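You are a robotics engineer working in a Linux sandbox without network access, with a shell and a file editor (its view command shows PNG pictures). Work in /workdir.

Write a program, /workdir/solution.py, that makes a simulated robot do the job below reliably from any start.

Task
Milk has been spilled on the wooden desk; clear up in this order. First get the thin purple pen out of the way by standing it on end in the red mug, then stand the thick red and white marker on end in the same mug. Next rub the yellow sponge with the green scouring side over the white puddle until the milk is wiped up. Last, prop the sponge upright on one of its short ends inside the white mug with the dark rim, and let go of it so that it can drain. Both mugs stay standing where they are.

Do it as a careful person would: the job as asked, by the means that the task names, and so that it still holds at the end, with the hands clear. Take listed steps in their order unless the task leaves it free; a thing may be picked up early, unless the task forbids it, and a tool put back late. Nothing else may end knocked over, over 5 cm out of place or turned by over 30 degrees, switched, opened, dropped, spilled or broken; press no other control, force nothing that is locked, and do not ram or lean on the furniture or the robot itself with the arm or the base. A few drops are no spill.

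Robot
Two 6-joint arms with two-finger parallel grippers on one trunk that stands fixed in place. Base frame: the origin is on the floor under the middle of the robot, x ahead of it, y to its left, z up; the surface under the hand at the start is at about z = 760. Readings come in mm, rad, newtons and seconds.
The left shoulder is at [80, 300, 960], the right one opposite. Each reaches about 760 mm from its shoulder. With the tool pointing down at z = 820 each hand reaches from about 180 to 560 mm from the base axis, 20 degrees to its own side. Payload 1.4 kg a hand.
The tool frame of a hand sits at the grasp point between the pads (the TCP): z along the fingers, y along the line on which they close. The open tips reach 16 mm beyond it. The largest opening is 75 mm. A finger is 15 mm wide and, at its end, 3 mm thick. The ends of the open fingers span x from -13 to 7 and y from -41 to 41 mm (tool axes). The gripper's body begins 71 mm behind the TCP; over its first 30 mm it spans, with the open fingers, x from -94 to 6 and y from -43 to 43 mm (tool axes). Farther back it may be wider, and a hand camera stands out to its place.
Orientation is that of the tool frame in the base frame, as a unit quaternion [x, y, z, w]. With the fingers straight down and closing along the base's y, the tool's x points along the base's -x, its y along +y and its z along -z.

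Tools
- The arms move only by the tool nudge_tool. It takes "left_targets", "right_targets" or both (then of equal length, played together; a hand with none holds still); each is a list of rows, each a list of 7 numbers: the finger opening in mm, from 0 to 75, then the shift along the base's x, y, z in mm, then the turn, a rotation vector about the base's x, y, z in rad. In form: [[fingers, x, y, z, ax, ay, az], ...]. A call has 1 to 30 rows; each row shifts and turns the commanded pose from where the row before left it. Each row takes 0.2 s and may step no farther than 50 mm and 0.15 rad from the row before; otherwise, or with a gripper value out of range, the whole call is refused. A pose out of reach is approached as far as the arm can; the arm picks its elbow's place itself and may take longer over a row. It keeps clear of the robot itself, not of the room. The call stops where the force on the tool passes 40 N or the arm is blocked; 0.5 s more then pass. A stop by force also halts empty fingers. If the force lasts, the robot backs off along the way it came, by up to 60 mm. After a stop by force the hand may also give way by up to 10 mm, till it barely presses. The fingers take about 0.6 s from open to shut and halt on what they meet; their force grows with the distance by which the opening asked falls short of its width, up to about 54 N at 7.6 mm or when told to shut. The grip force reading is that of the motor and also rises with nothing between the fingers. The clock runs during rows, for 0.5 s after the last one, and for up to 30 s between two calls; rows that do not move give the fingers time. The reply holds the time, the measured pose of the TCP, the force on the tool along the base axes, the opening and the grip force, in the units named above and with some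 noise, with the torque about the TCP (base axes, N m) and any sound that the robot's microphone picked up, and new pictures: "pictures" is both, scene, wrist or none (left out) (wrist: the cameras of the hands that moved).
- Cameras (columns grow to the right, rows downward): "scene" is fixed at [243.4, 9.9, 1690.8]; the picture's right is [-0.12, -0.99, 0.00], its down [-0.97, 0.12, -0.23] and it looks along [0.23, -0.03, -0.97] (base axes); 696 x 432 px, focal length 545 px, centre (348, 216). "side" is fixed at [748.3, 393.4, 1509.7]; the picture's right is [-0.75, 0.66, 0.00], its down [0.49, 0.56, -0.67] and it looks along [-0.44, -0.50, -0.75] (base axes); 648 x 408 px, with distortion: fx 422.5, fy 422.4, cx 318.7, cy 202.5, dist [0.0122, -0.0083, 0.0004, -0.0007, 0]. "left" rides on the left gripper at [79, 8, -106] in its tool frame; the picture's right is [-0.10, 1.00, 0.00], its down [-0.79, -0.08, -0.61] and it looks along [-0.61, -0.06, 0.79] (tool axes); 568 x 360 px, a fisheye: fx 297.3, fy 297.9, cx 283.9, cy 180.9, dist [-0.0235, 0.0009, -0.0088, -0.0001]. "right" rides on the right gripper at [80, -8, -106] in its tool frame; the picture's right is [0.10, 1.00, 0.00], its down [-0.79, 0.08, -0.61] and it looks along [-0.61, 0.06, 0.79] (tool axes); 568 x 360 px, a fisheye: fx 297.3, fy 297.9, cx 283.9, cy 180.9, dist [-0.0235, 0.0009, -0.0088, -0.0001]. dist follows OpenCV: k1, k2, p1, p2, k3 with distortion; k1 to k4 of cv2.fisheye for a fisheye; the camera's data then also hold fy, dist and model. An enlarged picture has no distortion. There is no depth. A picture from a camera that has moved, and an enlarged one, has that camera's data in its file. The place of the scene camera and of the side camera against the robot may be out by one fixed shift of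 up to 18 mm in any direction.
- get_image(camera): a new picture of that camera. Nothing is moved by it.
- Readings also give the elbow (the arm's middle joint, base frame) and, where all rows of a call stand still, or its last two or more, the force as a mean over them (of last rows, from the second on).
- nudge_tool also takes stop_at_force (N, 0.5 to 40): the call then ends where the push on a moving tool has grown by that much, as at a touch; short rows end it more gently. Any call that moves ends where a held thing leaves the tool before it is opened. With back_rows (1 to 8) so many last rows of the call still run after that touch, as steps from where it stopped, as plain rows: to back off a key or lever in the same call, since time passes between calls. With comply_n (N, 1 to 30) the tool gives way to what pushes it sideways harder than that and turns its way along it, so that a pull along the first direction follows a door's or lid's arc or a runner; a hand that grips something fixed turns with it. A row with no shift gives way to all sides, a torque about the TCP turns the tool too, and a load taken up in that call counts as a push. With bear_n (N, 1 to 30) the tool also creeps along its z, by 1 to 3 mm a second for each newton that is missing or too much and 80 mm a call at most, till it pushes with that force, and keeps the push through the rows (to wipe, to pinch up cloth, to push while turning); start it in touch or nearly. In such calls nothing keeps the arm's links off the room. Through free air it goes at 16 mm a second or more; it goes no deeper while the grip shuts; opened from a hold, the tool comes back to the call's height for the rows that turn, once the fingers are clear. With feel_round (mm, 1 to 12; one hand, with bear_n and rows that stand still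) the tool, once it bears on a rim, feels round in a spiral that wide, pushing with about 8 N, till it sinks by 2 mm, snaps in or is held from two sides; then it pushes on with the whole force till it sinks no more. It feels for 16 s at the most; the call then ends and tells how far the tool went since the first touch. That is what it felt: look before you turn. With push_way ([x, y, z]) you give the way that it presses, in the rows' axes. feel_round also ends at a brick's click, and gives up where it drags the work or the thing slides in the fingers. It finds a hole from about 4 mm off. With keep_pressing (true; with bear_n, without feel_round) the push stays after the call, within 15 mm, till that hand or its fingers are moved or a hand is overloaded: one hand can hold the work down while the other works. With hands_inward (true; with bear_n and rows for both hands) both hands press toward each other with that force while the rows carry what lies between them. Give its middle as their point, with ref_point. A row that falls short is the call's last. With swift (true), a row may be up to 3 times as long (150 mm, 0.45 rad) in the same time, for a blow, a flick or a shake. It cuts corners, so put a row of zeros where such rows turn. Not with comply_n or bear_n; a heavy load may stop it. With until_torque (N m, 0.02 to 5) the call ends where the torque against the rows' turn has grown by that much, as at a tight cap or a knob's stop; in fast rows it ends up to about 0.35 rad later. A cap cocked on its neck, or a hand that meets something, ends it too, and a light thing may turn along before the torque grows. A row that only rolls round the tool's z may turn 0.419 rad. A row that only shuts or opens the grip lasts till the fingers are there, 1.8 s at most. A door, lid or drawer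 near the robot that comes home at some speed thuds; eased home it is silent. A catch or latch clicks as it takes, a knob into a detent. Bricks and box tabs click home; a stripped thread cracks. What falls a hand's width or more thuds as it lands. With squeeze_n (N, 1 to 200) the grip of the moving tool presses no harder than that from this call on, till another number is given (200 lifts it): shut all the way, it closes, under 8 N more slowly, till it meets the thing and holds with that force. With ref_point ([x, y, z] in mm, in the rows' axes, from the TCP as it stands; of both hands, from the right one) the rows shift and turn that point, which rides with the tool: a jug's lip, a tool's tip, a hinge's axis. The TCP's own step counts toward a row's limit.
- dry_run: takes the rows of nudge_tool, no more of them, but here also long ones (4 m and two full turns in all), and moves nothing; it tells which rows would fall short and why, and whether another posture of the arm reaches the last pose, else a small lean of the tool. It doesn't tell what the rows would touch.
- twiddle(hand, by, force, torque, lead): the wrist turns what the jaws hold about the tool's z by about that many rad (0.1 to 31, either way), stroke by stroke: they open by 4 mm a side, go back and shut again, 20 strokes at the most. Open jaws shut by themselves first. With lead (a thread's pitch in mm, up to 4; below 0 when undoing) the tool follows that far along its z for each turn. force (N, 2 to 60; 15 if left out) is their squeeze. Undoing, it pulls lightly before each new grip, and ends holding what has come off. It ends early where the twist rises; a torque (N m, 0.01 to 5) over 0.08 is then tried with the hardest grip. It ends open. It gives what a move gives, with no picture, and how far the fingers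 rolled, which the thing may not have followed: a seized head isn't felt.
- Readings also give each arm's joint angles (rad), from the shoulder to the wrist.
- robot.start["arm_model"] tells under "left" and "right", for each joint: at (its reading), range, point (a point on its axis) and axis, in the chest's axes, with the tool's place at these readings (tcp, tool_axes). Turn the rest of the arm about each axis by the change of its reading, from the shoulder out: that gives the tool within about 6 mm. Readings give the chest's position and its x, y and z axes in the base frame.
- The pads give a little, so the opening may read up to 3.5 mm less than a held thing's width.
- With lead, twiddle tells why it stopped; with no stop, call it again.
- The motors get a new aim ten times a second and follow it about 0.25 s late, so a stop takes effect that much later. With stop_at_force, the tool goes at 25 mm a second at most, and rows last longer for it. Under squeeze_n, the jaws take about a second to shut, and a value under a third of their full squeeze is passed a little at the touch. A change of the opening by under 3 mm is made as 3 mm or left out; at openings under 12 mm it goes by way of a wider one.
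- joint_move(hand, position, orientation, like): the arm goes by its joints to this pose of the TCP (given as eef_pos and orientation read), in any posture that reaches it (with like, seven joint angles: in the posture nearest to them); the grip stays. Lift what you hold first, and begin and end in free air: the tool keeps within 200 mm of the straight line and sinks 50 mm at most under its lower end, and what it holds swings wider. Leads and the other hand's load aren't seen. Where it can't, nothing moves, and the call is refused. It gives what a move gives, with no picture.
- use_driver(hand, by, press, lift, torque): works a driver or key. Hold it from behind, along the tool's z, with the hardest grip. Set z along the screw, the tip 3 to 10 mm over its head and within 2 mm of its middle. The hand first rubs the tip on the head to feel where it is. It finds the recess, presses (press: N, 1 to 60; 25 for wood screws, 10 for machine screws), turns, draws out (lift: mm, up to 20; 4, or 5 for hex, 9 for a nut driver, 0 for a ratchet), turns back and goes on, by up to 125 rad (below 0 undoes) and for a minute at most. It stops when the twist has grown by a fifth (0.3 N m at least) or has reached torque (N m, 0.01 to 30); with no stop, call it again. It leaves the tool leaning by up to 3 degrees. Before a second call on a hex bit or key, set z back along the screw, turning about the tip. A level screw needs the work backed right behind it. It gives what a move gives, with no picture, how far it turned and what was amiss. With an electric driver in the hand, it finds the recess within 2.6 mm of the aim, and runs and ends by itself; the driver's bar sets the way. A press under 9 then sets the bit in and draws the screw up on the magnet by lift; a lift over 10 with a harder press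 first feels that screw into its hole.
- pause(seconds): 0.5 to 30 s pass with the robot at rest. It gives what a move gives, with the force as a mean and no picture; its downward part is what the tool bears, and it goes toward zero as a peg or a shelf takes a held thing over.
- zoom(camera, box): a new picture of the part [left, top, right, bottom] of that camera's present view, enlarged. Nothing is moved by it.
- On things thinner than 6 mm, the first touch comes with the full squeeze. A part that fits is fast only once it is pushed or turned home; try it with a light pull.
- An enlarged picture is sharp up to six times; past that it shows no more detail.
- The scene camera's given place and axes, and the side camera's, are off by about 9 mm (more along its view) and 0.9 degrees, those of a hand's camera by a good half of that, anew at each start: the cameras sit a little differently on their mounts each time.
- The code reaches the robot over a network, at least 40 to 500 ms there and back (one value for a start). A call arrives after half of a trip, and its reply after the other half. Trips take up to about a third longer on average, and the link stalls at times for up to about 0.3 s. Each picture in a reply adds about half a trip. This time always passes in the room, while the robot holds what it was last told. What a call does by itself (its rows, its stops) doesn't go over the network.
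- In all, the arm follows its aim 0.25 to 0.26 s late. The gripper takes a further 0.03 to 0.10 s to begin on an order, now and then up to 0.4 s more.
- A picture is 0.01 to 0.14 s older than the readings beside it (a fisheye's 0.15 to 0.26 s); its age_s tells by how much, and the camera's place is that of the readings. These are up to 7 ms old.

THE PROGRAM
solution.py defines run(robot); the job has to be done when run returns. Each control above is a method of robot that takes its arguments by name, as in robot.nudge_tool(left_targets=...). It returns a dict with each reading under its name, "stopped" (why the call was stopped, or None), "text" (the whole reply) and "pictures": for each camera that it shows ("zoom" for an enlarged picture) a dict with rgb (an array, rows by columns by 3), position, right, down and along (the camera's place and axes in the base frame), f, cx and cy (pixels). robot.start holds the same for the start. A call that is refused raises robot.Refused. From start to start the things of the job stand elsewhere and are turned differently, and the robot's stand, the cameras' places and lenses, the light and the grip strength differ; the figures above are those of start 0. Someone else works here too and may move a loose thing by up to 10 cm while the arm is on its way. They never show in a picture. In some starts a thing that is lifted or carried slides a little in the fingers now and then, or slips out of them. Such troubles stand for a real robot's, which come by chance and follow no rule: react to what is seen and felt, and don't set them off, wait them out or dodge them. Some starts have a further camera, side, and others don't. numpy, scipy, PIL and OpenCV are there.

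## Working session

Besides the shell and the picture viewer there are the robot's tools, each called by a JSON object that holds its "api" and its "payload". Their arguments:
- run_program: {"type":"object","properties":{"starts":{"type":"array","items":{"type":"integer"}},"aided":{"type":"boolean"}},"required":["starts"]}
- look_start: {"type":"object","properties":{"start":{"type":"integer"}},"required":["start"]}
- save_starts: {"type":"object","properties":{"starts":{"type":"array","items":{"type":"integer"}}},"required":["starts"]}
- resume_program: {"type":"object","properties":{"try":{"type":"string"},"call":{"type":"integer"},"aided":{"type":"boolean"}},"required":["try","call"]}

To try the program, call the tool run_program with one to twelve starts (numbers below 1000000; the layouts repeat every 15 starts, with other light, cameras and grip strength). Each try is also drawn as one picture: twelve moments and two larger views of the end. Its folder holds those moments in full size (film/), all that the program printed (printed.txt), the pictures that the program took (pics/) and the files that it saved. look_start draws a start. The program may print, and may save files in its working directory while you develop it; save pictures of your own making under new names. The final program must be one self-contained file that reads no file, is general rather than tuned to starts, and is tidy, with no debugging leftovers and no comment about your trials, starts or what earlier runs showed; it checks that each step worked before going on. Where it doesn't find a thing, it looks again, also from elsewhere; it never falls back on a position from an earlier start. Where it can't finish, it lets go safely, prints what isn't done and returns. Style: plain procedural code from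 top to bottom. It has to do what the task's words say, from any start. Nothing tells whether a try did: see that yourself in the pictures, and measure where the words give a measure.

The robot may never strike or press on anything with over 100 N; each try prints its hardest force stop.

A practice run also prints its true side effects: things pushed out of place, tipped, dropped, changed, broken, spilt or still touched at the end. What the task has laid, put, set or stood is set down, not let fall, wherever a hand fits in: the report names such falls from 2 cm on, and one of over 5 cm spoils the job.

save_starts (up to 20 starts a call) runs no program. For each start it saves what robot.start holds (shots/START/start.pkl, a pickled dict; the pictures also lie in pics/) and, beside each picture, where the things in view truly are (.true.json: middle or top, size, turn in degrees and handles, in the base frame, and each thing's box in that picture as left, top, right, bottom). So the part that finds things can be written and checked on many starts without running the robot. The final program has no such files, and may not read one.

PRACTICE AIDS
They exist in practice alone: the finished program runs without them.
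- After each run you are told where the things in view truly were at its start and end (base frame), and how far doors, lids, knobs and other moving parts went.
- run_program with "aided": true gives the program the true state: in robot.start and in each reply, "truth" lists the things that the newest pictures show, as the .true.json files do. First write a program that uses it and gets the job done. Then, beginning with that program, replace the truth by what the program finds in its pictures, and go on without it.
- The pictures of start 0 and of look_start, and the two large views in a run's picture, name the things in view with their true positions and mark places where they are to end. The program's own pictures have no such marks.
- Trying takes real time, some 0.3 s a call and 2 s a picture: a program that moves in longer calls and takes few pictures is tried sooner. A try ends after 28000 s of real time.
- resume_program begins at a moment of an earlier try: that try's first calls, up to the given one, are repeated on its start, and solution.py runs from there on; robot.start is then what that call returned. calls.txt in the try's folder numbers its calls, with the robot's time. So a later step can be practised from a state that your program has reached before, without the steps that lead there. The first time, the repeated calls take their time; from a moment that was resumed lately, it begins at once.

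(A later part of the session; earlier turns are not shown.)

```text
148.3 Setback: the right hand was stopped: stopped in row 4 (right hand): the force on the tool passed its limit at 40 N (the
216.9 END

start 32: the program ran to its end; ended at 262 s after 204 calls; force stops 0; side effects: none; picture: runs/017_start32/film.png
truly, at the start (base frame, mm): pen middle [514.0, -83.0, 765.0], turned -170.0 degrees; mug middle [542.0, -1.0, 807.0], turned 172.0 degrees; marker pen middle [442.0, 145.0, 769.0], turned 4.0 degrees; sponge middle [554.0, -196.0, 776.0]; enamel mug middle [528.0, -323.0, 800.0], turned 14.0 degrees; step four button middle [563.0, 288.0, 800.0], slid to -0.0 (shut 0.0, open 3.0); step three button middle [563.0, 324.0, 800.0], slid to -0.0 (shut 0.0, open 3.0); step five button middle [563.0, 252.0, 800.0], slid to -0.0 (shut 0.0, open 3.0); step two button middle [563.0, 360.0, 800.0], slid to -0.0 (shut 0.0, open 3.0); step six button middle [563.0, 216.0, 800.0], slid to -0.0 (shut 0.0, open 3.0); step one button middle [563.0, 396.0, 800.0], slid to -0.0 (shut 0.0, open 3.0); step seven button middle [563.0, 180.0, 800.0], slid to -0.0 (shut 0.0, open 3.0); pattern clear button middle [619.0, 320.0, 808.0], slid to -0.0 (shut 0.0, open 3.0); tap tempo button middle [619.0, 270.0, 808.0], slid to -0.0 (shut 0.0, open 3.0); step eight button middle [563.0, 144.0, 800.0], slid to -0.0 (shut 0.0, open 3.0); dust cloth middle [487.0, -496.0, 761.0], its own corners [[383.0, -596.0, 761.0], [581.0, -600.0, 762.0], [585.0, -402.0, 762.0], [391.0, -397.0, 762.0]], 100% lying open
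truly, at the end (base frame, mm): pen middle [556.0, -21.0, 827.0], turned -124.0 degrees; mug middle [542.0, -1.0, 807.0], turned 172.0 degrees; marker pen middle [540.0, -3.0, 834.0], turned 26.0 degrees; sponge middle [514.0, -328.0, 811.0]; enamel mug middle [528.0, -323.0, 800.0], turned 14.0 degrees; step two button middle [563.0, 360.0, 800.0], slid to -0.0 (shut 0.0, open 3.0); step three button middle [563.0, 324.0, 800.0], slid to -0.0 (shut 0.0, open 3.0); dust cloth middle [487.0, -496.0, 761.0], its own corners [[383.0, -596.0, 761.0], [581.0, -600.0, 762.0], [585.0, -402.0, 762.0], [391.0, -397.0, 762.0]], 100% lying open; step one button middle [563.0, 396.0, 800.0], slid to -0.0 (shut 0.0, open 3.0); step four button middle [563.0, 288.0, 800.0], slid to -0.0 (shut 0.0, open 3.0); step five button middle [563.0, 252.0, 800.0], slid to -0.0 (shut 0.0, open 3.0); step six button middle [563.0, 216.0, 800.0], slid to -0.0 (shut 0.0, open 3.0); step seven button middle [563.0, 180.0, 800.0], slid to -0.0 (shut 0.0, open 3.0); master fader middle [526.0, 580.0, 817.0], slid to -0.0 (shut 0.0, open 110.0); pattern clear button middle [619.0, 320.0, 808.0], slid to -0.0 (shut 0.0, open 3.0); drum machine start button middle [619.0, 385.0, 808.0], slid to -0.0 (shut 0.0, open 3.0)
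truly, parts that move: step four button slides from 0 (shut) to 3 (open) mm: -0 at the start, -0 to -0 on the way, -0 at the end; step three button slides from 0 (shut) to 3 (open) mm: -0 at the start, -0 to -0 on the way, -0 at the end; step five button slides from 0 (shut) to 3 (open) mm: -0 at the start, -0 to -0 on the way, -0 at the end; step two button slides from 0 (shut) to 3 (open) mm: -0 at the start, -0 to -0 on the way, -0 at the end; step six button slides from 0 (shut) to 3 (open) mm: -0 at the start, -0 to -0 on the way, -0 at the end; step one button slides from 0 (shut) to 3 (open) mm: -0 at the start, -0 to -0 on the way, -0 at the end; step seven button slides from 0 (shut) to 3 (open) mm: -0 at the start, -0 to -0 on the way, -0 at the end; pattern clear button slides from 0 (shut) to 3 (open) mm: -0 at the start, -0 to -0 on the way, -0 at the end
64.1 Setback: the marker is unseen
259.1 END

start 33: the program ran to its end; ended at 229 s after 197 calls; force stops 0; side effects: none; picture: runs/017_start33/film.png
truly, at the start (base frame, mm): pen middle [476.0, 31.0, 765.0], turned 16.0 degrees; mug middle [548.0, 120.0, 807.0], turned 0.0 degrees; marker pen middle [408.0, 232.0, 769.0], turned 35.0 degrees; sponge middle [540.0, -60.0, 776.0]; enamel mug middle [498.0, -202.0, 800.0], turned 120.0 degrees; dust cloth middle [487.0, -396.0, 761.0], its own corners [[383.0, -496.0, 761.0], [581.0, -500.0, 762.0], [585.0, -302.0, 762.0], [391.0, -297.0, 762.0]], 100% lying open; step six button middle [563.0, 316.0, 800.0], slid to -0.0 (shut 0.0, open 3.0); step seven button middle [563.0, 280.0, 800.0], slid to -0.0 (shut 0.0, open 3.0); step five button middle [563.0, 352.0, 800.0], slid to -0.0 (shut 0.0, open 3.0); step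 eight button middle [563.0, 244.0, 800.0], slid to -0.0 (shut 0.0, open 3.0); step four button middle [563.0, 388.0, 800.0], slid to -0.0 (shut 0.0, open 3.0); step three button middle [563.0, 424.0, 800.0], slid to -0.0 (shut 0.0, open 3.0); step two button middle [563.0, 460.0, 800.0], slid to -0.0 (shut 0.0, open 3.0); tap tempo button middle [619.0, 370.0, 808.0], slid to -0.0 (shut 0.0, open 3.0); pattern clear button middle [619.0, 420.0, 808.0], slid to -0.0 (shut 0.0, open 3.0); drum machine middle [625.0, 370.0, 790.0], turned -90.0 degrees
truly, at the end (base frame, mm): pen middle [509.0, 120.0, 829.0], turned -11.0 degrees; mug middle [548.0, 120.0, 807.0], turned 0.0 degrees; marker pen middle [546.0, 120.0, 834.0], turned -89.0 degrees; sponge middle [502.0, -211.0, 811.0]; enamel mug middle [496.0, -201.0, 800.0], turned 122.0 degrees; dust cloth middle [487.0, -396.0, 761.0], its own corners [[383.0, -496.0, 761.0], [581.0, -500.0, 762.0], [585.0, -302.0, 762.0], [391.0, -297.0, 762.0]], 100% lying open; step five button middle [563.0, 352.0, 800.0], slid to -0.0 (shut 0.0, open 3.0); step six button middle [563.0, 316.0, 800.0], slid to -0.0 (shut 0.0, open 3.0); step four button middle [563.0, 388.0, 800.0], slid to -0.0 (shut 0.0, open 3.0); step seven button middle [563.0, 280.0, 800.0], slid to -0.0 (shut 0.0, open 3.0); step three button middle [563.0, 424.0, 800.0], slid to -0.0 (shut 0.0, open 3.0); step eight button middle [563.0, 244.0, 800.0], slid to -0.0 (shut 0.0, open 3.0); step two button middle [563.0, 460.0, 800.0], slid to -0.0 (shut 0.0, open 3.0); step one button middle [563.0, 496.0, 800.0], slid to -0.0 (shut 0.0, open 3.0); tap tempo button middle [619.0, 370.0, 808.0], slid to -0.0 (shut 0.0, open 3.0); pattern clear button middle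 [619.0, 420.0, 808.0], slid to -0.0 (shut 0.0, open 3.0)
truly, parts that move: step six button slides from 0 (shut) to 3 (open) mm: -0 at the start, -0 to -0 on the way, -0 at the end; step seven button slides from 0 (shut) to 3 (open) mm: -0 at the start, -0 to -0 on the way, -0 at the end; step five button slides from 0 (shut) to 3 (open) mm: -0 at the start, -0 to -0 on the way, -0 at the end; step eight button slides from 0 (shut) to 3 (open) mm: -0 at the start, -0 to -0 on the way, -0 at the end; step four button slides from 0 (shut) to 3 (open) mm: -0 at the start, -0 to -0 on the way, -0 at the end; step three button slides from 0 (shut) to 3 (open) mm: -0 at the start, -0 to -0 on the way, -0 at the end; step two button slides from 0 (shut) to 3 (open) mm: -0 at the start, -0 to -0 on the way, -0 at the end; tap tempo button slides from 0 (shut) to 3 (open) mm: -0 at the start, -0 to -0 on the way, -0 at the end
226.3 END

start 34: the program ran to its end; ended at 213 s after 182 calls; force stops 0; side effects: none; picture: runs/017_start34/film.png
truly, at the start (base frame, mm): pen middle [487.0, -46.0, 765.0], turned 122.0 degrees; mug middle [598.0, 20.0, 807.0], turned 0.0 degrees; marker pen middle [460.0, 179.0, 769.0], turned -29.0 degrees; sponge middle [595.0, -174.0, 776.0]; enamel mug middle [530.0, -301.0, 800.0], turned 27.0 degrees; step four button middle [613.0, 288.0, 800.0], slid to -0.0 (shut 0.0, open 3.0); step three button middle [613.0, 324.0, 800.0], slid to -0.0 (shut 0.0, open 3.0); step five button middle [613.0, 252.0, 800.0], slid to -0.0 (shut 0.0, open 3.0); step two button middle [613.0, 360.0, 800.0], slid to -0.0 (shut 0.0, open 3.0); step six button middle [613.0, 216.0, 800.0], slid to -0.0 (shut 0.0, open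 3.0); step one button middle [613.0, 396.0, 800.0], slid to -0.0 (shut 0.0, open 3.0); step seven button middle [613.0, 180.0, 800.0], slid to -0.0 (shut 0.0, open 3.0); dust cloth middle [537.0, -496.0, 761.0], its own corners [[433.0, -596.0, 761.0], [631.0, -600.0, 762.0], [635.0, -402.0, 762.0], [441.0, -397.0, 762.0]], 100% lying open; step eight button middle [613.0, 144.0, 800.0], slid to -0.0 (shut 0.0, open 3.0); pattern clear button middle [669.0, 320.0, 808.0], slid to -0.0 (shut 0.0, open 3.0); tap tempo button middle [669.0, 270.0, 808.0], slid to -0.0 (shut 0.0, open 3.0)
truly, at the end (base frame, mm): pen middle [576.0, 28.0, 822.0], turned 141.0 degrees; mug middle [598.0, 20.0, 807.0], turned 0.0 degrees; marker pen middle [566.0, 20.0, 829.0], turned -46.0 degrees; sponge middle [518.0, -310.0, 811.0]; enamel mug middle [530.0, -301.0, 800.0], turned 26.0 degrees; dust cloth middle [537.0, -496.0, 761.0], its own corners [[433.0, -596.0, 761.0], [631.0, -600.0, 762.0], [635.0, -402.0, 762.0], [441.0, -397.0, 762.0]], 100% lying open; step two button middle [613.0, 360.0, 800.0], slid to -0.0 (shut 0.0, open 3.0); step three button middle [613.0, 324.0, 800.0], slid to -0.0 (shut 0.0, open 3.0); step one button middle [613.0, 396.0, 800.0], slid to -0.0 (shut 0.0, open 3.0); step four button middle [613.0, 288.0, 800.0], slid to -0.0 (shut 0.0, open 3.0); step five button middle [613.0, 252.0, 800.0], slid to -0.0 (shut 0.0, open 3.0); step six button middle [613.0, 216.0, 800.0], slid to -0.0 (shut 0.0, open 3.0); master fader middle [576.0, 580.0, 817.0], slid to -0.0 (shut 0.0, open 110.0); step seven button middle [613.0, 180.0, 800.0], slid to -0.0 (shut 0.0, open 3.0); pattern clear button middle [669.0, 320.0, 808.0], slid to -0.0 (shut 0.0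, open 3.0); drum machine start button middle [669.0, 385.0, 808.0], slid to -0.0 (shut 0.0, open 3.0)
truly, parts that move: step four button slides from 0 (shut) to 3 (open) mm: -0 at the start, -0 to -0 on the way, -0 at the end; step three button slides from 0 (shut) to 3 (open) mm: -0 at the start, -0 to -0 on the way, -0 at the end; step five button slides from 0 (shut) to 3 (open) mm: -0 at the start, -0 to -0 on the way, -0 at the end; step two button slides from 0 (shut) to 3 (open) mm: -0 at the start, -0 to -0 on the way, -0 at the end; step six button slides from 0 (shut) to 3 (open) mm: -0 at the start, -0 to -0 on the way, -0 at the end; step one button slides from 0 (shut) to 3 (open) mm: -0 at the start, -0 to -0 on the way, -0 at the end; step seven button slides from 0 (shut) to 3 (open) mm: -0 at the start, -0 to -0 on the way, -0 at the end; step eight button slides from 0 (shut) to 3 (open) mm: -0 at the start, -0 to -0 on the way, -0 at the end
210.6 END

start 35: the program ran to its end; ended at 255 s after 188 calls; force stops 0; side effects: none; picture: runs/017_start35/film.png
truly, at the start (base frame, mm): pen middle [453.0, 19.0, 765.0], turned -11.0 degrees; mug middle [514.0, 128.0, 807.0], turned -59.0 degrees; marker pen middle [402.0, 225.0, 769.0], turned 81.0 degrees; sponge middle [531.0, -55.0, 776.0]; enamel mug middle [464.0, -195.0, 800.0], turned 157.0 degrees; dust cloth middle [487.0, -396.0, 761.0], its own corners [[383.0, -496.0, 761.0], [581.0, -500.0, 762.0], [585.0, -302.0, 762.0], [391.0, -297.0, 762.0]], 100% lying open; step six button middle [563.0, 316.0, 800.0], slid to -0.0 (shut 0.0, open 3.0); step seven button middle [563.0, 280.0, 800.0], slid to -0.0 (shut 0.0, open 3.0); step five button middle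 [563.0, 352.0, 800.0], slid to -0.0 (shut 0.0, open 3.0); step eight button middle [563.0, 244.0, 800.0], slid to -0.0 (shut 0.0, open 3.0); step four button middle [563.0, 388.0, 800.0], slid to -0.0 (shut 0.0, open 3.0); step three button middle [563.0, 424.0, 800.0], slid to -0.0 (shut 0.0, open 3.0); tap tempo button middle [619.0, 370.0, 808.0], slid to -0.0 (shut 0.0, open 3.0); step two button middle [563.0, 460.0, 800.0], slid to -0.0 (shut 0.0, open 3.0); pattern clear button middle [619.0, 420.0, 808.0], slid to -0.0 (shut 0.0, open 3.0); drum machine middle [625.0, 370.0, 790.0], turned -90.0 degrees
truly, at the end (base frame, mm): pen middle [517.0, 97.0, 829.0], turned 5.0 degrees; mug middle [545.0, 87.0, 807.0], turned -59.0 degrees; marker pen middle [535.0, 121.0, 834.0], turned -82.0 degrees; sponge middle [476.0, -199.0, 811.0]; enamel mug middle [460.0, -195.0, 800.0], turned 162.0 degrees; dust cloth middle [487.0, -396.0, 761.0], its own corners [[383.0, -496.0, 761.0], [581.0, -500.0, 762.0], [585.0, -302.0, 762.0], [391.0, -297.0, 762.0]], 100% lying open; step five button middle [563.0, 352.0, 800.0], slid to -0.0 (shut 0.0, open 3.0); step six button middle [563.0, 316.0, 800.0], slid to -0.0 (shut 0.0, open 3.0); step four button middle [563.0, 388.0, 800.0], slid to -0.0 (shut 0.0, open 3.0); step seven button middle [563.0, 280.0, 800.0], slid to -0.0 (shut 0.0, open 3.0); step three button middle [563.0, 424.0, 800.0], slid to -0.0 (shut 0.0, open 3.0); step eight button middle [563.0, 244.0, 800.0], slid to -0.0 (shut 0.0, open 3.0); step two button middle [563.0, 460.0, 800.0], slid to -0.0 (shut 0.0, open 3.0); step one button middle [563.0, 496.0, 800.0], slid to -0.0 (shut 0.0, open 3.0); tap tempo button middle [619.0, 370.0, 808.0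], slid to -0.0 (shut 0.0, open 3.0); pattern clear button middle [619.0, 420.0, 808.0], slid to -0.0 (shut 0.0, open 3.0)
truly, parts that move: step six button slides from 0 (shut) to 3 (open) mm: -0 at the start, -0 to -0 on the way, -0 at the end; step seven button slides from 0 (shut) to 3 (open) mm: -0 at the start, -0 to -0 on the way, -0 at the end; step five button slides from 0 (shut) to 3 (open) mm: -0 at the start, -0 to -0 on the way, -0 at the end; step eight button slides from 0 (shut) to 3 (open) mm: -0 at the start, -0 to -0 on the way, -0 at the end; step four button slides from 0 (shut) to 3 (open) mm: -0 at the start, -0 to -0 on the way, -0 at the end; step three button slides from 0 (shut) to 3 (open) mm: -0 at the start, -0 to -0 on the way, -0 at the end; tap tempo button slides from 0 (shut) to 3 (open) mm: -0 at the start, -0 to -0 on the way, -0 at the end; step two button slides from 0 (shut) to 3 (open) mm: -0 at the start, -0 to -0 on the way, -0 at the end
10.4 MOVED red mug [ 30.8 -41.2   0. ]
251.1 END

start 36: the program ran to its end; ended at 334 s after 249 calls; force stops 0; side effects: none; picture: runs/017_start36/film.png
truly, at the start (base frame, mm): pen middle [501.0, -16.0, 765.0], turned 15.0 degrees; mug middle [548.0, 70.0, 807.0], turned 0.0 degrees; marker pen middle [430.0, 227.0, 769.0], turned 129.0 degrees; sponge middle [548.0, -128.0, 776.0]; enamel mug middle [518.0, -270.0, 800.0], turned -153.0 degrees; step five button middle [563.0, 302.0, 800.0], slid to -0.0 (shut 0.0, open 3.0); step four button middle [563.0, 338.0, 800.0], slid to -0.0 (shut 0.0, open 3.0); step six button middle [563.0, 266.0, 800.0], slid to -0.0 (shut 0.0, open 3.0); step three button middle [563.0, 374.0, 800.0], slid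 to -0.0 (shut 0.0, open 3.0); step seven button middle [563.0, 230.0, 800.0], slid to -0.0 (shut 0.0, open 3.0); dust cloth middle [487.0, -446.0, 761.0], its own corners [[383.0, -546.0, 761.0], [581.0, -550.0, 762.0], [585.0, -352.0, 762.0], [391.0, -347.0, 762.0]], 100% lying open; step two button middle [563.0, 410.0, 800.0], slid to -0.0 (shut 0.0, open 3.0); step eight button middle [563.0, 194.0, 800.0], slid to -0.0 (shut 0.0, open 3.0); step one button middle [563.0, 446.0, 800.0], slid to -0.0 (shut 0.0, open 3.0); tap tempo button middle [619.0, 320.0, 808.0], slid to -0.0 (shut 0.0, open 3.0); pattern clear button middle [619.0, 370.0, 808.0], slid to -0.0 (shut 0.0, open 3.0)
truly, at the end (base frame, mm): pen middle [512.0, 71.0, 828.0], turned 9.0 degrees; mug middle [548.0, 70.0, 807.0], turned 0.0 degrees; marker pen middle [533.0, 52.0, 834.0], turned 44.0 degrees; sponge middle [533.0, -264.0, 811.0]; enamel mug middle [518.0, -270.0, 800.0], turned -153.0 degrees; dust cloth middle [487.0, -446.0, 761.0], its own corners [[383.0, -546.0, 761.0], [581.0, -550.0, 762.0], [585.0, -352.0, 762.0], [391.0, -347.0, 762.0]], 100% lying open; step four button middle [563.0, 338.0, 800.0], slid to -0.0 (shut 0.0, open 3.0); step three button middle [563.0, 374.0, 800.0], slid to -0.0 (shut 0.0, open 3.0); step five button middle [563.0, 302.0, 800.0], slid to -0.0 (shut 0.0, open 3.0); step two button middle [563.0, 410.0, 800.0], slid to -0.0 (shut 0.0, open 3.0); step six button middle [563.0, 266.0, 800.0], slid to -0.0 (shut 0.0, open 3.0); step one button middle [563.0, 446.0, 800.0], slid to -0.0 (shut 0.0, open 3.0); step seven button middle [563.0, 230.0, 800.0], slid to -0.0 (shut 0.0, open 3.0); step eight button middle [563.0, 194.0, 800.0], slid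 to -0.0 (shut 0.0, open 3.0); pattern clear button middle [619.0, 370.0, 808.0], slid to -0.0 (shut 0.0, open 3.0); tap tempo button middle [619.0, 320.0, 808.0], slid to -0.0 (shut 0.0, open 3.0)
truly, parts that move: step five button slides from 0 (shut) to 3 (open) mm: -0 at the start, -0 to -0 on the way, -0 at the end; step four button slides from 0 (shut) to 3 (open) mm: -0 at the start, -0 to -0 on the way, -0 at the end; step six button slides from 0 (shut) to 3 (open) mm: -0 at the start, -0 to -0 on the way, -0 at the end; step three button slides from 0 (shut) to 3 (open) mm: -0 at the start, -0 to -0 on the way, -0 at the end; step seven button slides from 0 (shut) to 3 (open) mm: -0 at the start, -0 to -0 on the way, -0 at the end; step two button slides from 0 (shut) to 3 (open) mm: -0 at the start, -0 to -0 on the way, -0 at the end; step eight button slides from 0 (shut) to 3 (open) mm: -0 at the start, -0 to -0 on the way, -0 at the end; step one button slides from 0 (shut) to 3 (open) mm: -0 at the start, -0 to -0 on the way, -0 at the end
168.5 Setback: the right hand was stopped: stopped in row 1 (right hand): the held thing left the tool; the commanded pose is
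331.0 END

start 37: the program ran to its end; ended at 232 s after 191 calls; force stops 0; side effects: none; picture: runs/017_start37/film.png
truly, at the start (base frame, mm): pen middle [495.0, -20.0, 765.0], turned 0.0 degrees; mug middle [514.0, 65.0, 807.0], turned -150.0 degrees; marker pen middle [367.0, 180.0, 769.0], turned 100.0 degrees; sponge middle [540.0, -110.0, 776.0]; enamel mug middle [463.0, -268.0, 800.0], turned -64.0 degrees; step five button middle [563.0, 302.0, 800.0], slid to -0.0 (shut 0.0, open 3.0); step six button middle [563.0, 266.0, 800.0], slid to -0.0 (shut 0.0, open 3.0); step four button middle [563.0, 338.0, 800.0], slid to -0.0 (shut 0.0, open 3.0); step seven button middle [563.0, 230.0, 800.0], slid to -0.0 (shut 0.0, open 3.0); step three button middle [563.0, 374.0, 800.0], slid to -0.0 (shut 0.0, open 3.0); dust cloth middle [487.0, -446.0, 761.0], its own corners [[383.0, -546.0, 761.0], [581.0, -550.0, 762.0], [585.0, -352.0, 762.0], [391.0, -347.0, 762.0]], 100% lying open; step eight button middle [563.0, 194.0, 800.0], slid to -0.0 (shut 0.0, open 3.0); step two button middle [563.0, 410.0, 800.0], slid to -0.0 (shut 0.0, open 3.0); tap tempo button middle [619.0, 320.0, 808.0], slid to -0.0 (shut 0.0, open 3.0); step one button middle [563.0, 446.0, 800.0], slid to -0.0 (shut 0.0, open 3.0); pattern clear button middle [619.0, 370.0, 808.0], slid to -0.0 (shut 0.0, open 3.0)
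truly, at the end (base frame, mm): pen middle [509.0, 72.0, 829.0], turned 1.0 degrees; mug middle [514.0, 65.0, 807.0], turned -150.0 degrees; marker pen middle [526.0, 92.0, 834.0], turned -84.0 degrees; sponge middle [455.0, -252.0, 811.0]; enamel mug middle [463.0, -268.0, 800.0], turned -64.0 degrees; dust cloth middle [487.0, -446.0, 761.0], its own corners [[383.0, -546.0, 761.0], [581.0, -550.0, 762.0], [585.0, -352.0, 762.0], [391.0, -347.0, 762.0]], 100% lying open; step four button middle [563.0, 338.0, 800.0], slid to -0.0 (shut 0.0, open 3.0); step three button middle [563.0, 374.0, 800.0], slid to -0.0 (shut 0.0, open 3.0); step five button middle [563.0, 302.0, 800.0], slid to -0.0 (shut 0.0, open 3.0); step two button middle [563.0, 410.0, 800.0], slid to -0.0 (shut 0.0, open 3.0); step six button middle [563.0, 266.0, 800.0], slid to -0.0 (shut 0.0, open 3.0); step one button middle [563.0, 446.0, 800.0], slid to -0.0 (shut 0.0, open 3.0); step seven button middle [563.0, 230.0, 800.0], slid to -0.0 (shut 0.0, open 3.0); step eight button middle [563.0, 194.0, 800.0], slid to -0.0 (shut 0.0, open 3.0); pattern clear button middle [619.0, 370.0, 808.0], slid to -0.0 (shut 0.0, open 3.0); tap tempo button middle [619.0, 320.0, 808.0], slid to -0.0 (shut 0.0, open 3.0)
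truly, parts that move: step five button slides from 0 (shut) to 3 (open) mm: -0 at the start, -0 to -0 on the way, -0 at the end; step six button slides from 0 (shut) to 3 (open) mm: -0 at the start, -0 to -0 on the way, -0 at the end; step four button slides from 0 (shut) to 3 (open) mm: -0 at the start, -0 to -0 on the way, -0 at the end; step seven button slides from 0 (shut) to 3 (open) mm: -0 at the start, -0 to -0 on the way, -0 at the end; step three button slides from 0 (shut) to 3 (open) mm: -0 at the start, -0 to -0 on the way, -0 at the end; step eight button slides from 0 (shut) to 3 (open) mm: -0 at the start, -0 to -0 on the way, -0 at the end; step two button slides from 0 (shut) to 3 (open) mm: -0 at the start, -0 to -0 on the way, -0 at the end; tap tempo button slides from 0 (shut) to 3 (open) mm: -0 at the start, -0 to -0 on the way, -0 at the end
229.5 END

start 38: the program ran to its end; ended at 257 s after 191 calls; force stops 0; side effects: none; picture: runs/017_start38/film.png
truly, at the start (base frame, mm): pen middle [525.0, -49.0, 765.0], turned 5.0 degrees; mug middle [598.0, 20.0, 807.0], turned 0.0 degrees; marker pen middle [440.0, 179.0, 769.0], turned -56.0 degrees; sponge middle [581.0, -144.0, 776.0]; enamel mug middle [515.0, -312.0, 800.0], turned 17.0 degrees; step four button middle [613.0, 288.0, 800.0], slid to -0.0 (shut 0.0, open 3.0); step three button middle [613.0, 324.0, 800.0], slid to -0.0 (shut 0.0, open 3.0); step five button middle [613.0, 252.0, 800.0], slid to -0.0 (shut 0.0, open 3.0); step two button middle [613.0, 360.0, 800.0], slid to -0.0 (shut 0.0, open 3.0); step six button middle [613.0, 216.0, 800.0], slid to -0.0 (shut 0.0, open 3.0); step one button middle [613.0, 396.0, 800.0], slid to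 -0.0 (shut 0.0, open 3.0); step seven button middle [613.0, 180.0, 800.0], slid to -0.0 (shut 0.0, open 3.0); dust cloth middle [537.0, -496.0, 761.0], its own corners [[433.0, -596.0, 761.0], [631.0, -600.0, 762.0], [635.0, -402.0, 762.0], [441.0, -397.0, 762.0]], 100% lying open; step eight button middle [613.0, 144.0, 800.0], slid to -0.0 (shut 0.0, open 3.0); pattern clear button middle [669.0, 320.0, 808.0], slid to -0.0 (shut 0.0, open 3.0); tap tempo button middle [669.0, 270.0, 808.0], slid to -0.0 (shut 0.0, open 3.0)
truly, at the end (base frame, mm): pen middle [561.0, 18.0, 828.0], turned -11.0 degrees; mug middle [598.0, 20.0, 807.0], turned 0.0 degrees; marker pen middle [568.0, 30.0, 832.0], turned -13.0 degrees; sponge middle [499.0, -319.0, 811.0]; enamel mug middle [514.0, -313.0, 800.0], turned 15.0 degrees; dust cloth middle [537.0, -496.0, 761.0], its own corners [[433.0, -596.0, 761.0], [631.0, -600.0, 762.0], [635.0, -402.0, 762.0], [441.0, -397.0, 762.0]], 100% lying open; step two button middle [613.0, 360.0, 800.0], slid to -0.0 (shut 0.0, open 3.0); step three button middle [613.0, 324.0, 800.0], slid to -0.0 (shut 0.0, open 3.0); step one button middle [613.0, 396.0, 800.0], slid to -0.0 (shut 0.0, open 3.0); step four button middle [613.0, 288.0, 800.0], slid to -0.0 (shut 0.0, open 3.0); step five button middle [613.0, 252.0, 800.0], slid to -0.0 (shut 0.0, open 3.0); step six button middle [613.0, 216.0, 800.0], slid to -0.0 (shut 0.0, open 3.0); master fader middle [576.0, 580.0, 817.0], slid to -0.0 (shut 0.0, open 110.0); step seven button middle [613.0, 180.0, 800.0], slid to -0.0 (shut 0.0, open 3.0); pattern clear button middle [669.0, 320.0, 808.0], slid to -0.0 (shut 0.0, open 3.0); drum machine start button middle [669.0, 385.0,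 808.0], slid to -0.0 (shut 0.0, open 3.0)
truly, parts that move: step four button slides from 0 (shut) to 3 (open) mm: -0 at the start, -0 to -0 on the way, -0 at the end; step three button slides from 0 (shut) to 3 (open) mm: -0 at the start, -0 to -0 on the way, -0 at the end; step five button slides from 0 (shut) to 3 (open) mm: -0 at the start, -0 to -0 on the way, -0 at the end; step two button slides from 0 (shut) to 3 (open) mm: -0 at the start, -0 to -0 on the way, -0 at the end; step six button slides from 0 (shut) to 3 (open) mm: -0 at the start, -0 to -0 on the way, -0 at the end; step one button slides from 0 (shut) to 3 (open) mm: -0 at the start, -0 to -0 on the way, -0 at the end; step seven button slides from 0 (shut) to 3 (open) mm: -0 at the start, -0 to -0 on the way, -0 at the end; step eight button slides from 0 (shut) to 3 (open) mm: -0 at the start, -0 to -0 on the way, -0 at the end
254.0 END

start 39: the program ran to its end; ended at 292 s after 207 calls; force stops 0; side effects: none; picture: runs/017_start39/film.png
truly, at the start (base frame, mm): pen middle [515.0, 43.0, 765.0], turned 3.0 degrees; mug middle [548.0, 120.0, 807.0], turned 0.0 degrees; marker pen middle [438.0, 250.0, 769.0], turned 134.0 degrees; sponge middle [540.0, -60.0, 776.0]; enamel mug middle [542.0, -180.0, 800.0], turned -170.0 degrees; dust cloth middle [487.0, -396.0, 761.0], its own corners [[383.0, -496.0, 761.0], [581.0, -500.0, 762.0], [585.0, -302.0, 762.0], [391.0, -297.0, 762.0]], 100% lying open; step six button middle [563.0, 316.0, 800.0], slid to -0.0 (shut 0.0, open 3.0); step seven button middle [563.0, 280.0, 800.0], slid to -0.0 (shut 0.0, open 3.0); step five button middle [563.0, 352.0, 800.0], slid to -0.0 (shut 0.0, open 3.0);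 step eight button middle [563.0, 244.0, 800.0], slid to -0.0 (shut 0.0, open 3.0); step four button middle [563.0, 388.0, 800.0], slid to -0.0 (shut 0.0, open 3.0); step three button middle [563.0, 424.0, 800.0], slid to -0.0 (shut 0.0, open 3.0); step two button middle [563.0, 460.0, 800.0], slid to -0.0 (shut 0.0, open 3.0); tap tempo button middle [619.0, 370.0, 808.0], slid to -0.0 (shut 0.0, open 3.0); pattern clear button middle [619.0, 420.0, 808.0], slid to -0.0 (shut 0.0, open 3.0); drum machine middle [625.0, 370.0, 790.0], turned -90.0 degrees
truly, at the end (base frame, mm): pen middle [514.0, 129.0, 828.0], turned -41.0 degrees; mug middle [548.0, 120.0, 807.0], turned 0.0 degrees; marker pen middle [520.0, 114.0, 830.0], turned 157.0 degrees; sponge middle [556.0, -182.0, 811.0]; enamel mug middle [541.0, -180.0, 800.0], turned -173.0 degrees; dust cloth middle [487.0, -396.0, 761.0], its own corners [[383.0, -496.0, 761.0], [581.0, -500.0, 762.0], [585.0, -302.0, 762.0], [391.0, -297.0, 762.0]], 100% lying open; step five button middle [563.0, 352.0, 800.0], slid to -0.0 (shut 0.0, open 3.0); step six button middle [563.0, 316.0, 800.0], slid to -0.0 (shut 0.0, open 3.0); step four button middle [563.0, 388.0, 800.0], slid to -0.0 (shut 0.0, open 3.0); step seven button middle [563.0, 280.0, 800.0], slid to -0.0 (shut 0.0, open 3.0); step three button middle [563.0, 424.0, 800.0], slid to -0.0 (shut 0.0, open 3.0); step eight button middle [563.0, 244.0, 800.0], slid to -0.0 (shut 0.0, open 3.0); step two button middle [563.0, 460.0, 800.0], slid to -0.0 (shut 0.0, open 3.0); step one button middle [563.0, 496.0, 800.0], slid to -0.0 (shut 0.0, open 3.0); tap tempo button middle [619.0, 370.0, 808.0], slid to -0.0 (shut 0.0, open 3.0); pattern clear button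 middle [619.0, 420.0, 808.0], slid to -0.0 (shut 0.0, open 3.0)
truly, parts that move: step six button slides from 0 (shut) to 3 (open) mm: -0 at the start, -0 to -0 on the way, -0 at the end; step seven button slides from 0 (shut) to 3 (open) mm: -0 at the start, -0 to -0 on the way, -0 at the end; step five button slides from 0 (shut) to 3 (open) mm: -0 at the start, -0 to -0 on the way, -0 at the end; step eight button slides from 0 (shut) to 3 (open) mm: -0 at the start, -0 to -0 on the way, -0 at the end; step four button slides from 0 (shut) to 3 (open) mm: -0 at the start, -0 to -0 on the way, -0 at the end; step three button slides from 0 (shut) to 3 (open) mm: -0 at the start, -0 to -0 on the way, -0 at the end; step two button slides from 0 (shut) to 3 (open) mm: -0 at the start, -0 to -0 on the way, -0 at the end; tap tempo button slides from 0 (shut) to 3 (open) mm: -0 at the start, -0 to -0 on the way, -0 at the end
288.4 END

start 46: the program ran to its end; ended at 162 s after 118 calls; force stops 0; side effects: sponge was laid on the spill, not wiped over it; picture: runs/017_start46/film.png
truly, at the start (base frame, mm): pen middle [508.0, -63.0, 765.0], turned 1.0 degrees; mug middle [548.0, 20.0, 807.0], turned 0.0 degrees; marker pen middle [421.0, 157.0, 769.0], turned -86.0 degrees; sponge middle [556.0, -150.0, 776.0]; enamel mug middle [525.0, -308.0, 800.0], turned 70.0 degrees; step four button middle [563.0, 288.0, 800.0], slid to -0.0 (shut 0.0, open 3.0); step three button middle [563.0, 324.0, 800.0], slid to -0.0 (shut 0.0, open 3.0); step five button middle [563.0, 252.0, 800.0], slid to -0.0 (shut 0.0, open 3.0); step two button middle [563.0, 360.0, 800.0], slid to -0.0 (shut 0.0, open 3.0); step six button middle [563.0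, 216.0, 800.0], slid to -0.0 (shut 0.0, open 3.0); step one button middle [563.0, 396.0, 800.0], slid to -0.0 (shut 0.0, open 3.0); step seven button middle [563.0, 180.0, 800.0], slid to -0.0 (shut 0.0, open 3.0); pattern clear button middle [619.0, 320.0, 808.0], slid to -0.0 (shut 0.0, open 3.0); tap tempo button middle [619.0, 270.0, 808.0], slid to -0.0 (shut 0.0, open 3.0); step eight button middle [563.0, 144.0, 800.0], slid to -0.0 (shut 0.0, open 3.0); dust cloth middle [487.0, -496.0, 761.0], its own corners [[383.0, -596.0, 761.0], [581.0, -600.0, 762.0], [585.0, -402.0, 762.0], [391.0, -397.0, 762.0]], 100% lying open
truly, at the end (base frame, mm): pen middle [508.0, 19.0, 830.0], turned -11.0 degrees; mug middle [548.0, 20.0, 807.0], turned 0.0 degrees; marker pen middle [484.0, 229.0, 768.0], turned -75.0 degrees; sponge middle [556.0, -150.0, 776.0]; enamel mug middle [525.0, -308.0, 800.0], turned 70.0 degrees; dust cloth middle [487.0, -496.0, 761.0], its own corners [[383.0, -596.0, 761.0], [581.0, -600.0, 762.0], [585.0, -402.0, 762.0], [391.0, -397.0, 762.0]], 100% lying open; step two button middle [563.0, 360.0, 800.0], slid to -0.0 (shut 0.0, open 3.0); step three button middle [563.0, 324.0, 800.0], slid to -0.0 (shut 0.0, open 3.0); step one button middle [563.0, 396.0, 800.0], slid to -0.0 (shut 0.0, open 3.0); step four button middle [563.0, 288.0, 800.0], slid to -0.0 (shut 0.0, open 3.0); step five button middle [563.0, 252.0, 800.0], slid to -0.0 (shut 0.0, open 3.0); step six button middle [563.0, 216.0, 800.0], slid to -0.0 (shut 0.0, open 3.0); step seven button middle [563.0, 180.0, 800.0], slid to -0.0 (shut 0.0, open 3.0); master fader middle [526.0, 580.0, 817.0], slid to -0.0 (shut 0.0, open 110.0); pattern clear button middle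 [619.0, 320.0, 808.0], slid to -0.0 (shut 0.0, open 3.0); drum machine start button middle [619.0, 385.0, 808.0], slid to -0.0 (shut 0.0, open 3.0)
truly, parts that move: step four button slides from 0 (shut) to 3 (open) mm: -0 at the start, -0 to -0 on the way, -0 at the end; step three button slides from 0 (shut) to 3 (open) mm: -0 at the start, -0 to -0 on the way, -0 at the end; step five button slides from 0 (shut) to 3 (open) mm: -0 at the start, -0 to -0 on the way, -0 at the end; step two button slides from 0 (shut) to 3 (open) mm: -0 at the start, -0 to -0 on the way, -0 at the end; step six button slides from 0 (shut) to 3 (open) mm: -0 at the start, -0 to -0 on the way, -0 at the end; step one button slides from 0 (shut) to 3 (open) mm: -0 at the start, -0 to -0 on the way, -0 at the end; step seven button slides from 0 (shut) to 3 (open) mm: -0 at the start, -0 to -0 on the way, -0 at the end; pattern clear button slides from 0 (shut) to 3 (open) mm: -0 at the start, -0 to -0 on the way, -0 at the end
70.9 Setback: the marker is unseen
82.9 Setback: there is no room for the hand at the marker
94.6 Setback: there is no room for the hand at the marker
106.7 Setback: there is no room for the hand at the marker
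118.7 Setback: there is no room for the hand at the marker
130.8 Setback: there is no room for the hand at the marker
143.1 Setback: there is no room for the hand at the marker
154.6 Setback: there is no room for the hand at the marker
158.9 Not done: stand the marker in the red mug
158.9 Not done: wipe up the milk
158.9 Not done: stand the sponge in the white mug
158.9 END
```

```bash
cd /workdir/tmp; python p.py 017_start28 0 40 | cut -c1-160 | head -40; python p.py 017_start46 50 85 | cut -c1-160; python v.py 017_start28 2 420 '0,4,5,6'; cp m.png m1.png;  python v.py 017_start46 2 420 '21:27'
```

```text
1 t=1.6 l get_ready/park/travel n=5 [291.7 350. 958.8] lag [1.7 0. -1.2] Fz 0.8 o 74.9 0.1 
     TRUE pen [540, -2, 765]  mug [561, 81, 807]  marker pen [489, 246, 769]  sponge [590, -60, 776]  enamel mug [567, -226, 800] 
3 t=3.7 r get_ready/park/travel n=5 [293.5 -351.1 960.1] lag [3.5 -1.1 0.1] Fz 1.3 o 74.9 0.1 
 handle white mug -160
 handle red mug 160
SURVEY 3.7 lying ['pen', 'marker', 'sponge', 'red mug', 'white mug'] standing [] puddle 4492 [482.9 -83.7 760. ]
PLAN pen end 0.19 left [-2.1 40.1 0. ] (20, 0) cpu 0.1
8 t=10.5 l pick_up/travel n=14 [507.3 -10.9 889.6] lag [-2.5 0.1 3.5] Fz 1.2 o 32.4 0.1 
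     TRUE mug [465, 85, 807] 
 [3] q=0.88 there [543.2 -9.5 766.3] level [0. 0.]
 handle red mug 0
MOVED red mug [-97.6 7.4 0. ]
Setback: there is no room for the hand at the pen
12 t=15.9 l recover/park/travel n=17 [290.5 351. 962.7] lag [0.5 1. 2.7] Fz 1.5 o 74.9 0.1 
 handle white mug -160
 handle red mug 164
SURVEY 15.9 lying ['pen', 'marker', 'sponge', 'red mug', 'white mug'] standing [] puddle 4492 [482.9 -83.7 760. ]
PLAN pen end 4.5 right [-2.1 40.1 0. ] (20, 0) cpu 0.0
PLAN pen middle 4.5 right [-2.1 40.1 0. ] (63.4, 0) cpu 0.0
Setback: there is no way to take the pen
 handle white mug -160
 handle red mug 164
SURVEY 15.9 lying ['pen', 'marker', 'sponge', 'red mug', 'white mug'] standing [] puddle 4492 [482.9 -83.7 760. ]
PLAN pen end 4.5 right [-2. 40.1 0. ] (20, 0) cpu 0.0
PLAN pen middle 4.5 right [-2. 40.1 0. ] (63.4, 0) cpu 0.0
Setback: there is no way to take the pen
 handle white mug -160
 handle red mug 164
SURVEY 15.9 lying ['pen', 'marker', 'sponge', 'red mug', 'white mug'] standing [] puddle 4492 [482.9 -83.7 760. ]
PLAN pen end 4.5 right [-2. 40.1 0. ] (20, 0) cpu 0.0
PLAN pen middle 4.5 right [-2. 40.1 0. ] (63.4, 0) cpu 0.0
Setback: there is no way to take the pen
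 handle white mug -160
 handle red mug 164
SURVEY 15.9 lying ['pen', 'marker', 'sponge', 'red mug', 'white mug'] standing [] puddle 4492 [482.9 -83.7 760. ]
PLAN pen end 4.5 right [-2.1 40.1 0. ] (20, 0) cpu 0.0
PLAN pen middle 4.5 right [-2.1 40.1 0. ] (63.4, 0) cpu 0.0
Setback: there is no way to take the pen
 handle white mug -160
 handle red mug 164
52 t=68.3 l pick_up/travel n=14 [448.1 208.4 887.2] lag [-3.2 1.3 1.1] Fz 0.4 o 43.1 0.0 
 [22] q=0.87 there [427.8 160.4 773.7] level [-1.9 1.3]
56 t=70.9 l pick_up/come_over/steer n=4 [430.8 211.6 842.2] lag [1.1 -0.6 4.4] Fz 1.5 o 43.1 0.0 
     TRUE marker pen [469, 206, 770] 50
     TRUE marker pen [484, 229, 768] 54
 [22] q=0.87 unseen [427.8 160.4 773.7] level [-1.9 1.3]
Setback: the marker is unseen
58 t=72.6 l recover/park/rise/glide n=3 [426.1 211.8 873.5] lag [-3.6 -0.4 -6.5] Fz -2.2 o 43.1 0.0 
59 t=76.1 l recover/park/travel n=14 [291.9 348.7 958.9] lag [1.9 -1.3 -1.1] Fz 1.2 o 75.0 0.1 
 handle white mug 72
 handle red mug 0
 [28] standing pen q=0.80 [544.8 11. 828.6] x [-0.26, 0.04, 0.97]
SURVEY 76.1 lying ['marker', 'sponge', 'red mug', 'white mug'] standing ['pen'] puddle 4948 [450.8 -180.1 760. ]
PLAN marker end 1.27 left [284.7 40.1 0. ] (20, 0) cpu 0.6
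PLAN marker middle 4.5 left [284.7 28.6 0. ] (63.5, 0) cpu 0.0
63 t=82.9 l pick_up/travel n=13 [502.8 281.5 887.5] lag [-2.5 2.5 1.4] Fz 0.0 o 43.1 0.0 
 [29] q=0.86 there [489.9 233.9 771.8] level [-1.9 1.3]
Setback: there is no room for the hand at the marker
67 t=87.3 l recover/park/travel n=13 [291.7 348.7 958.9] lag [1.7 -1.3 -1.1] Fz 1.0 o 75.0 0.1 
 handle white mug 72
 handle red mug 0
 [34] standing pen q=0.80 [544.8 11. 828.7] x [-0.26, 0.04, 0.97]
SURVEY 87.3 lying ['marker', 'sponge', 'red mug', 'white mug'] standing ['pen'] puddle 4948 [450.8 -180.1 760. ]
PLAN marker end 1.27 left [284.7 40.1 0. ] (20, 0) cpu 0.6
PLAN marker middle 4.5 left [104.7 0. 0. ] (57.5, 0) cpu 0.0
71 t=94.6 l pick_up/travel n=13 [501. 281.9 887.3] lag [-4.2 2.9 1.2] Fz -0.3 o 42.2 0.0 
 [35] q=0.85 there [489.9 234.4 772.1] level [-1.9 1.3]
Setback: there is no room for the hand at the marker
75 t=99.3 l recover/park/travel n=15 [291.5 349.9 962.5] lag [1.5 -0.1 2.5] Fz 1.8 o 75.0 0.0 
 handle white mug 72
 handle red mug 0
 [40] standing pen q=0.80 [544.8 11. 828.6] x [-0.26, 0.04, 0.97]
SURVEY 99.3 lying ['marker', 'sponge', 'red mug', 'white mug'] standing ['pen'] puddle 4948 [450.8 -180.1 760. ]
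PLAN marker end 1.27 left [284.7 40.1 0. ] (20, 0) cpu 0.6
PLAN marker middle 4.5 left [104.7 0. 0. ] (57.5, 0) cpu 0.0
79 t=106.7 l pick_up/travel n=13 [505.8 279.3 887.2] lag [0.6 0.3 1.1] Fz 0.9 o 43.4 0.0 
 [41] q=0.86 there [490.6 236.2 772.8] level [-1.9 1.3]
Setback: there is no room for the hand at the marker
83 t=111.5 l recover/park/travel n=15 [289.9 347.7 961.6] lag [-0.1 -2.3 1.6] Fz -1.2 o 75.0 0.1 
 handle white mug 72
 handle red mug 0
 [46] standing pen q=0.80 [544.8 11. 828.6] x [-0.26, 0.04, 0.97]
SURVEY 111.5 lying ['marker', 'sponge', 'red mug', 'white mug'] standing ['pen'] puddle 4948 [450.8 -180.1 760. ]
PLAN marker end 1.27 left [284.7 40.1 0. ] (20, 0) cpu 0.6
PLAN marker middle 4.5 left [104.7 0. 0. ] (57.5, 0) cpu 0.0
```

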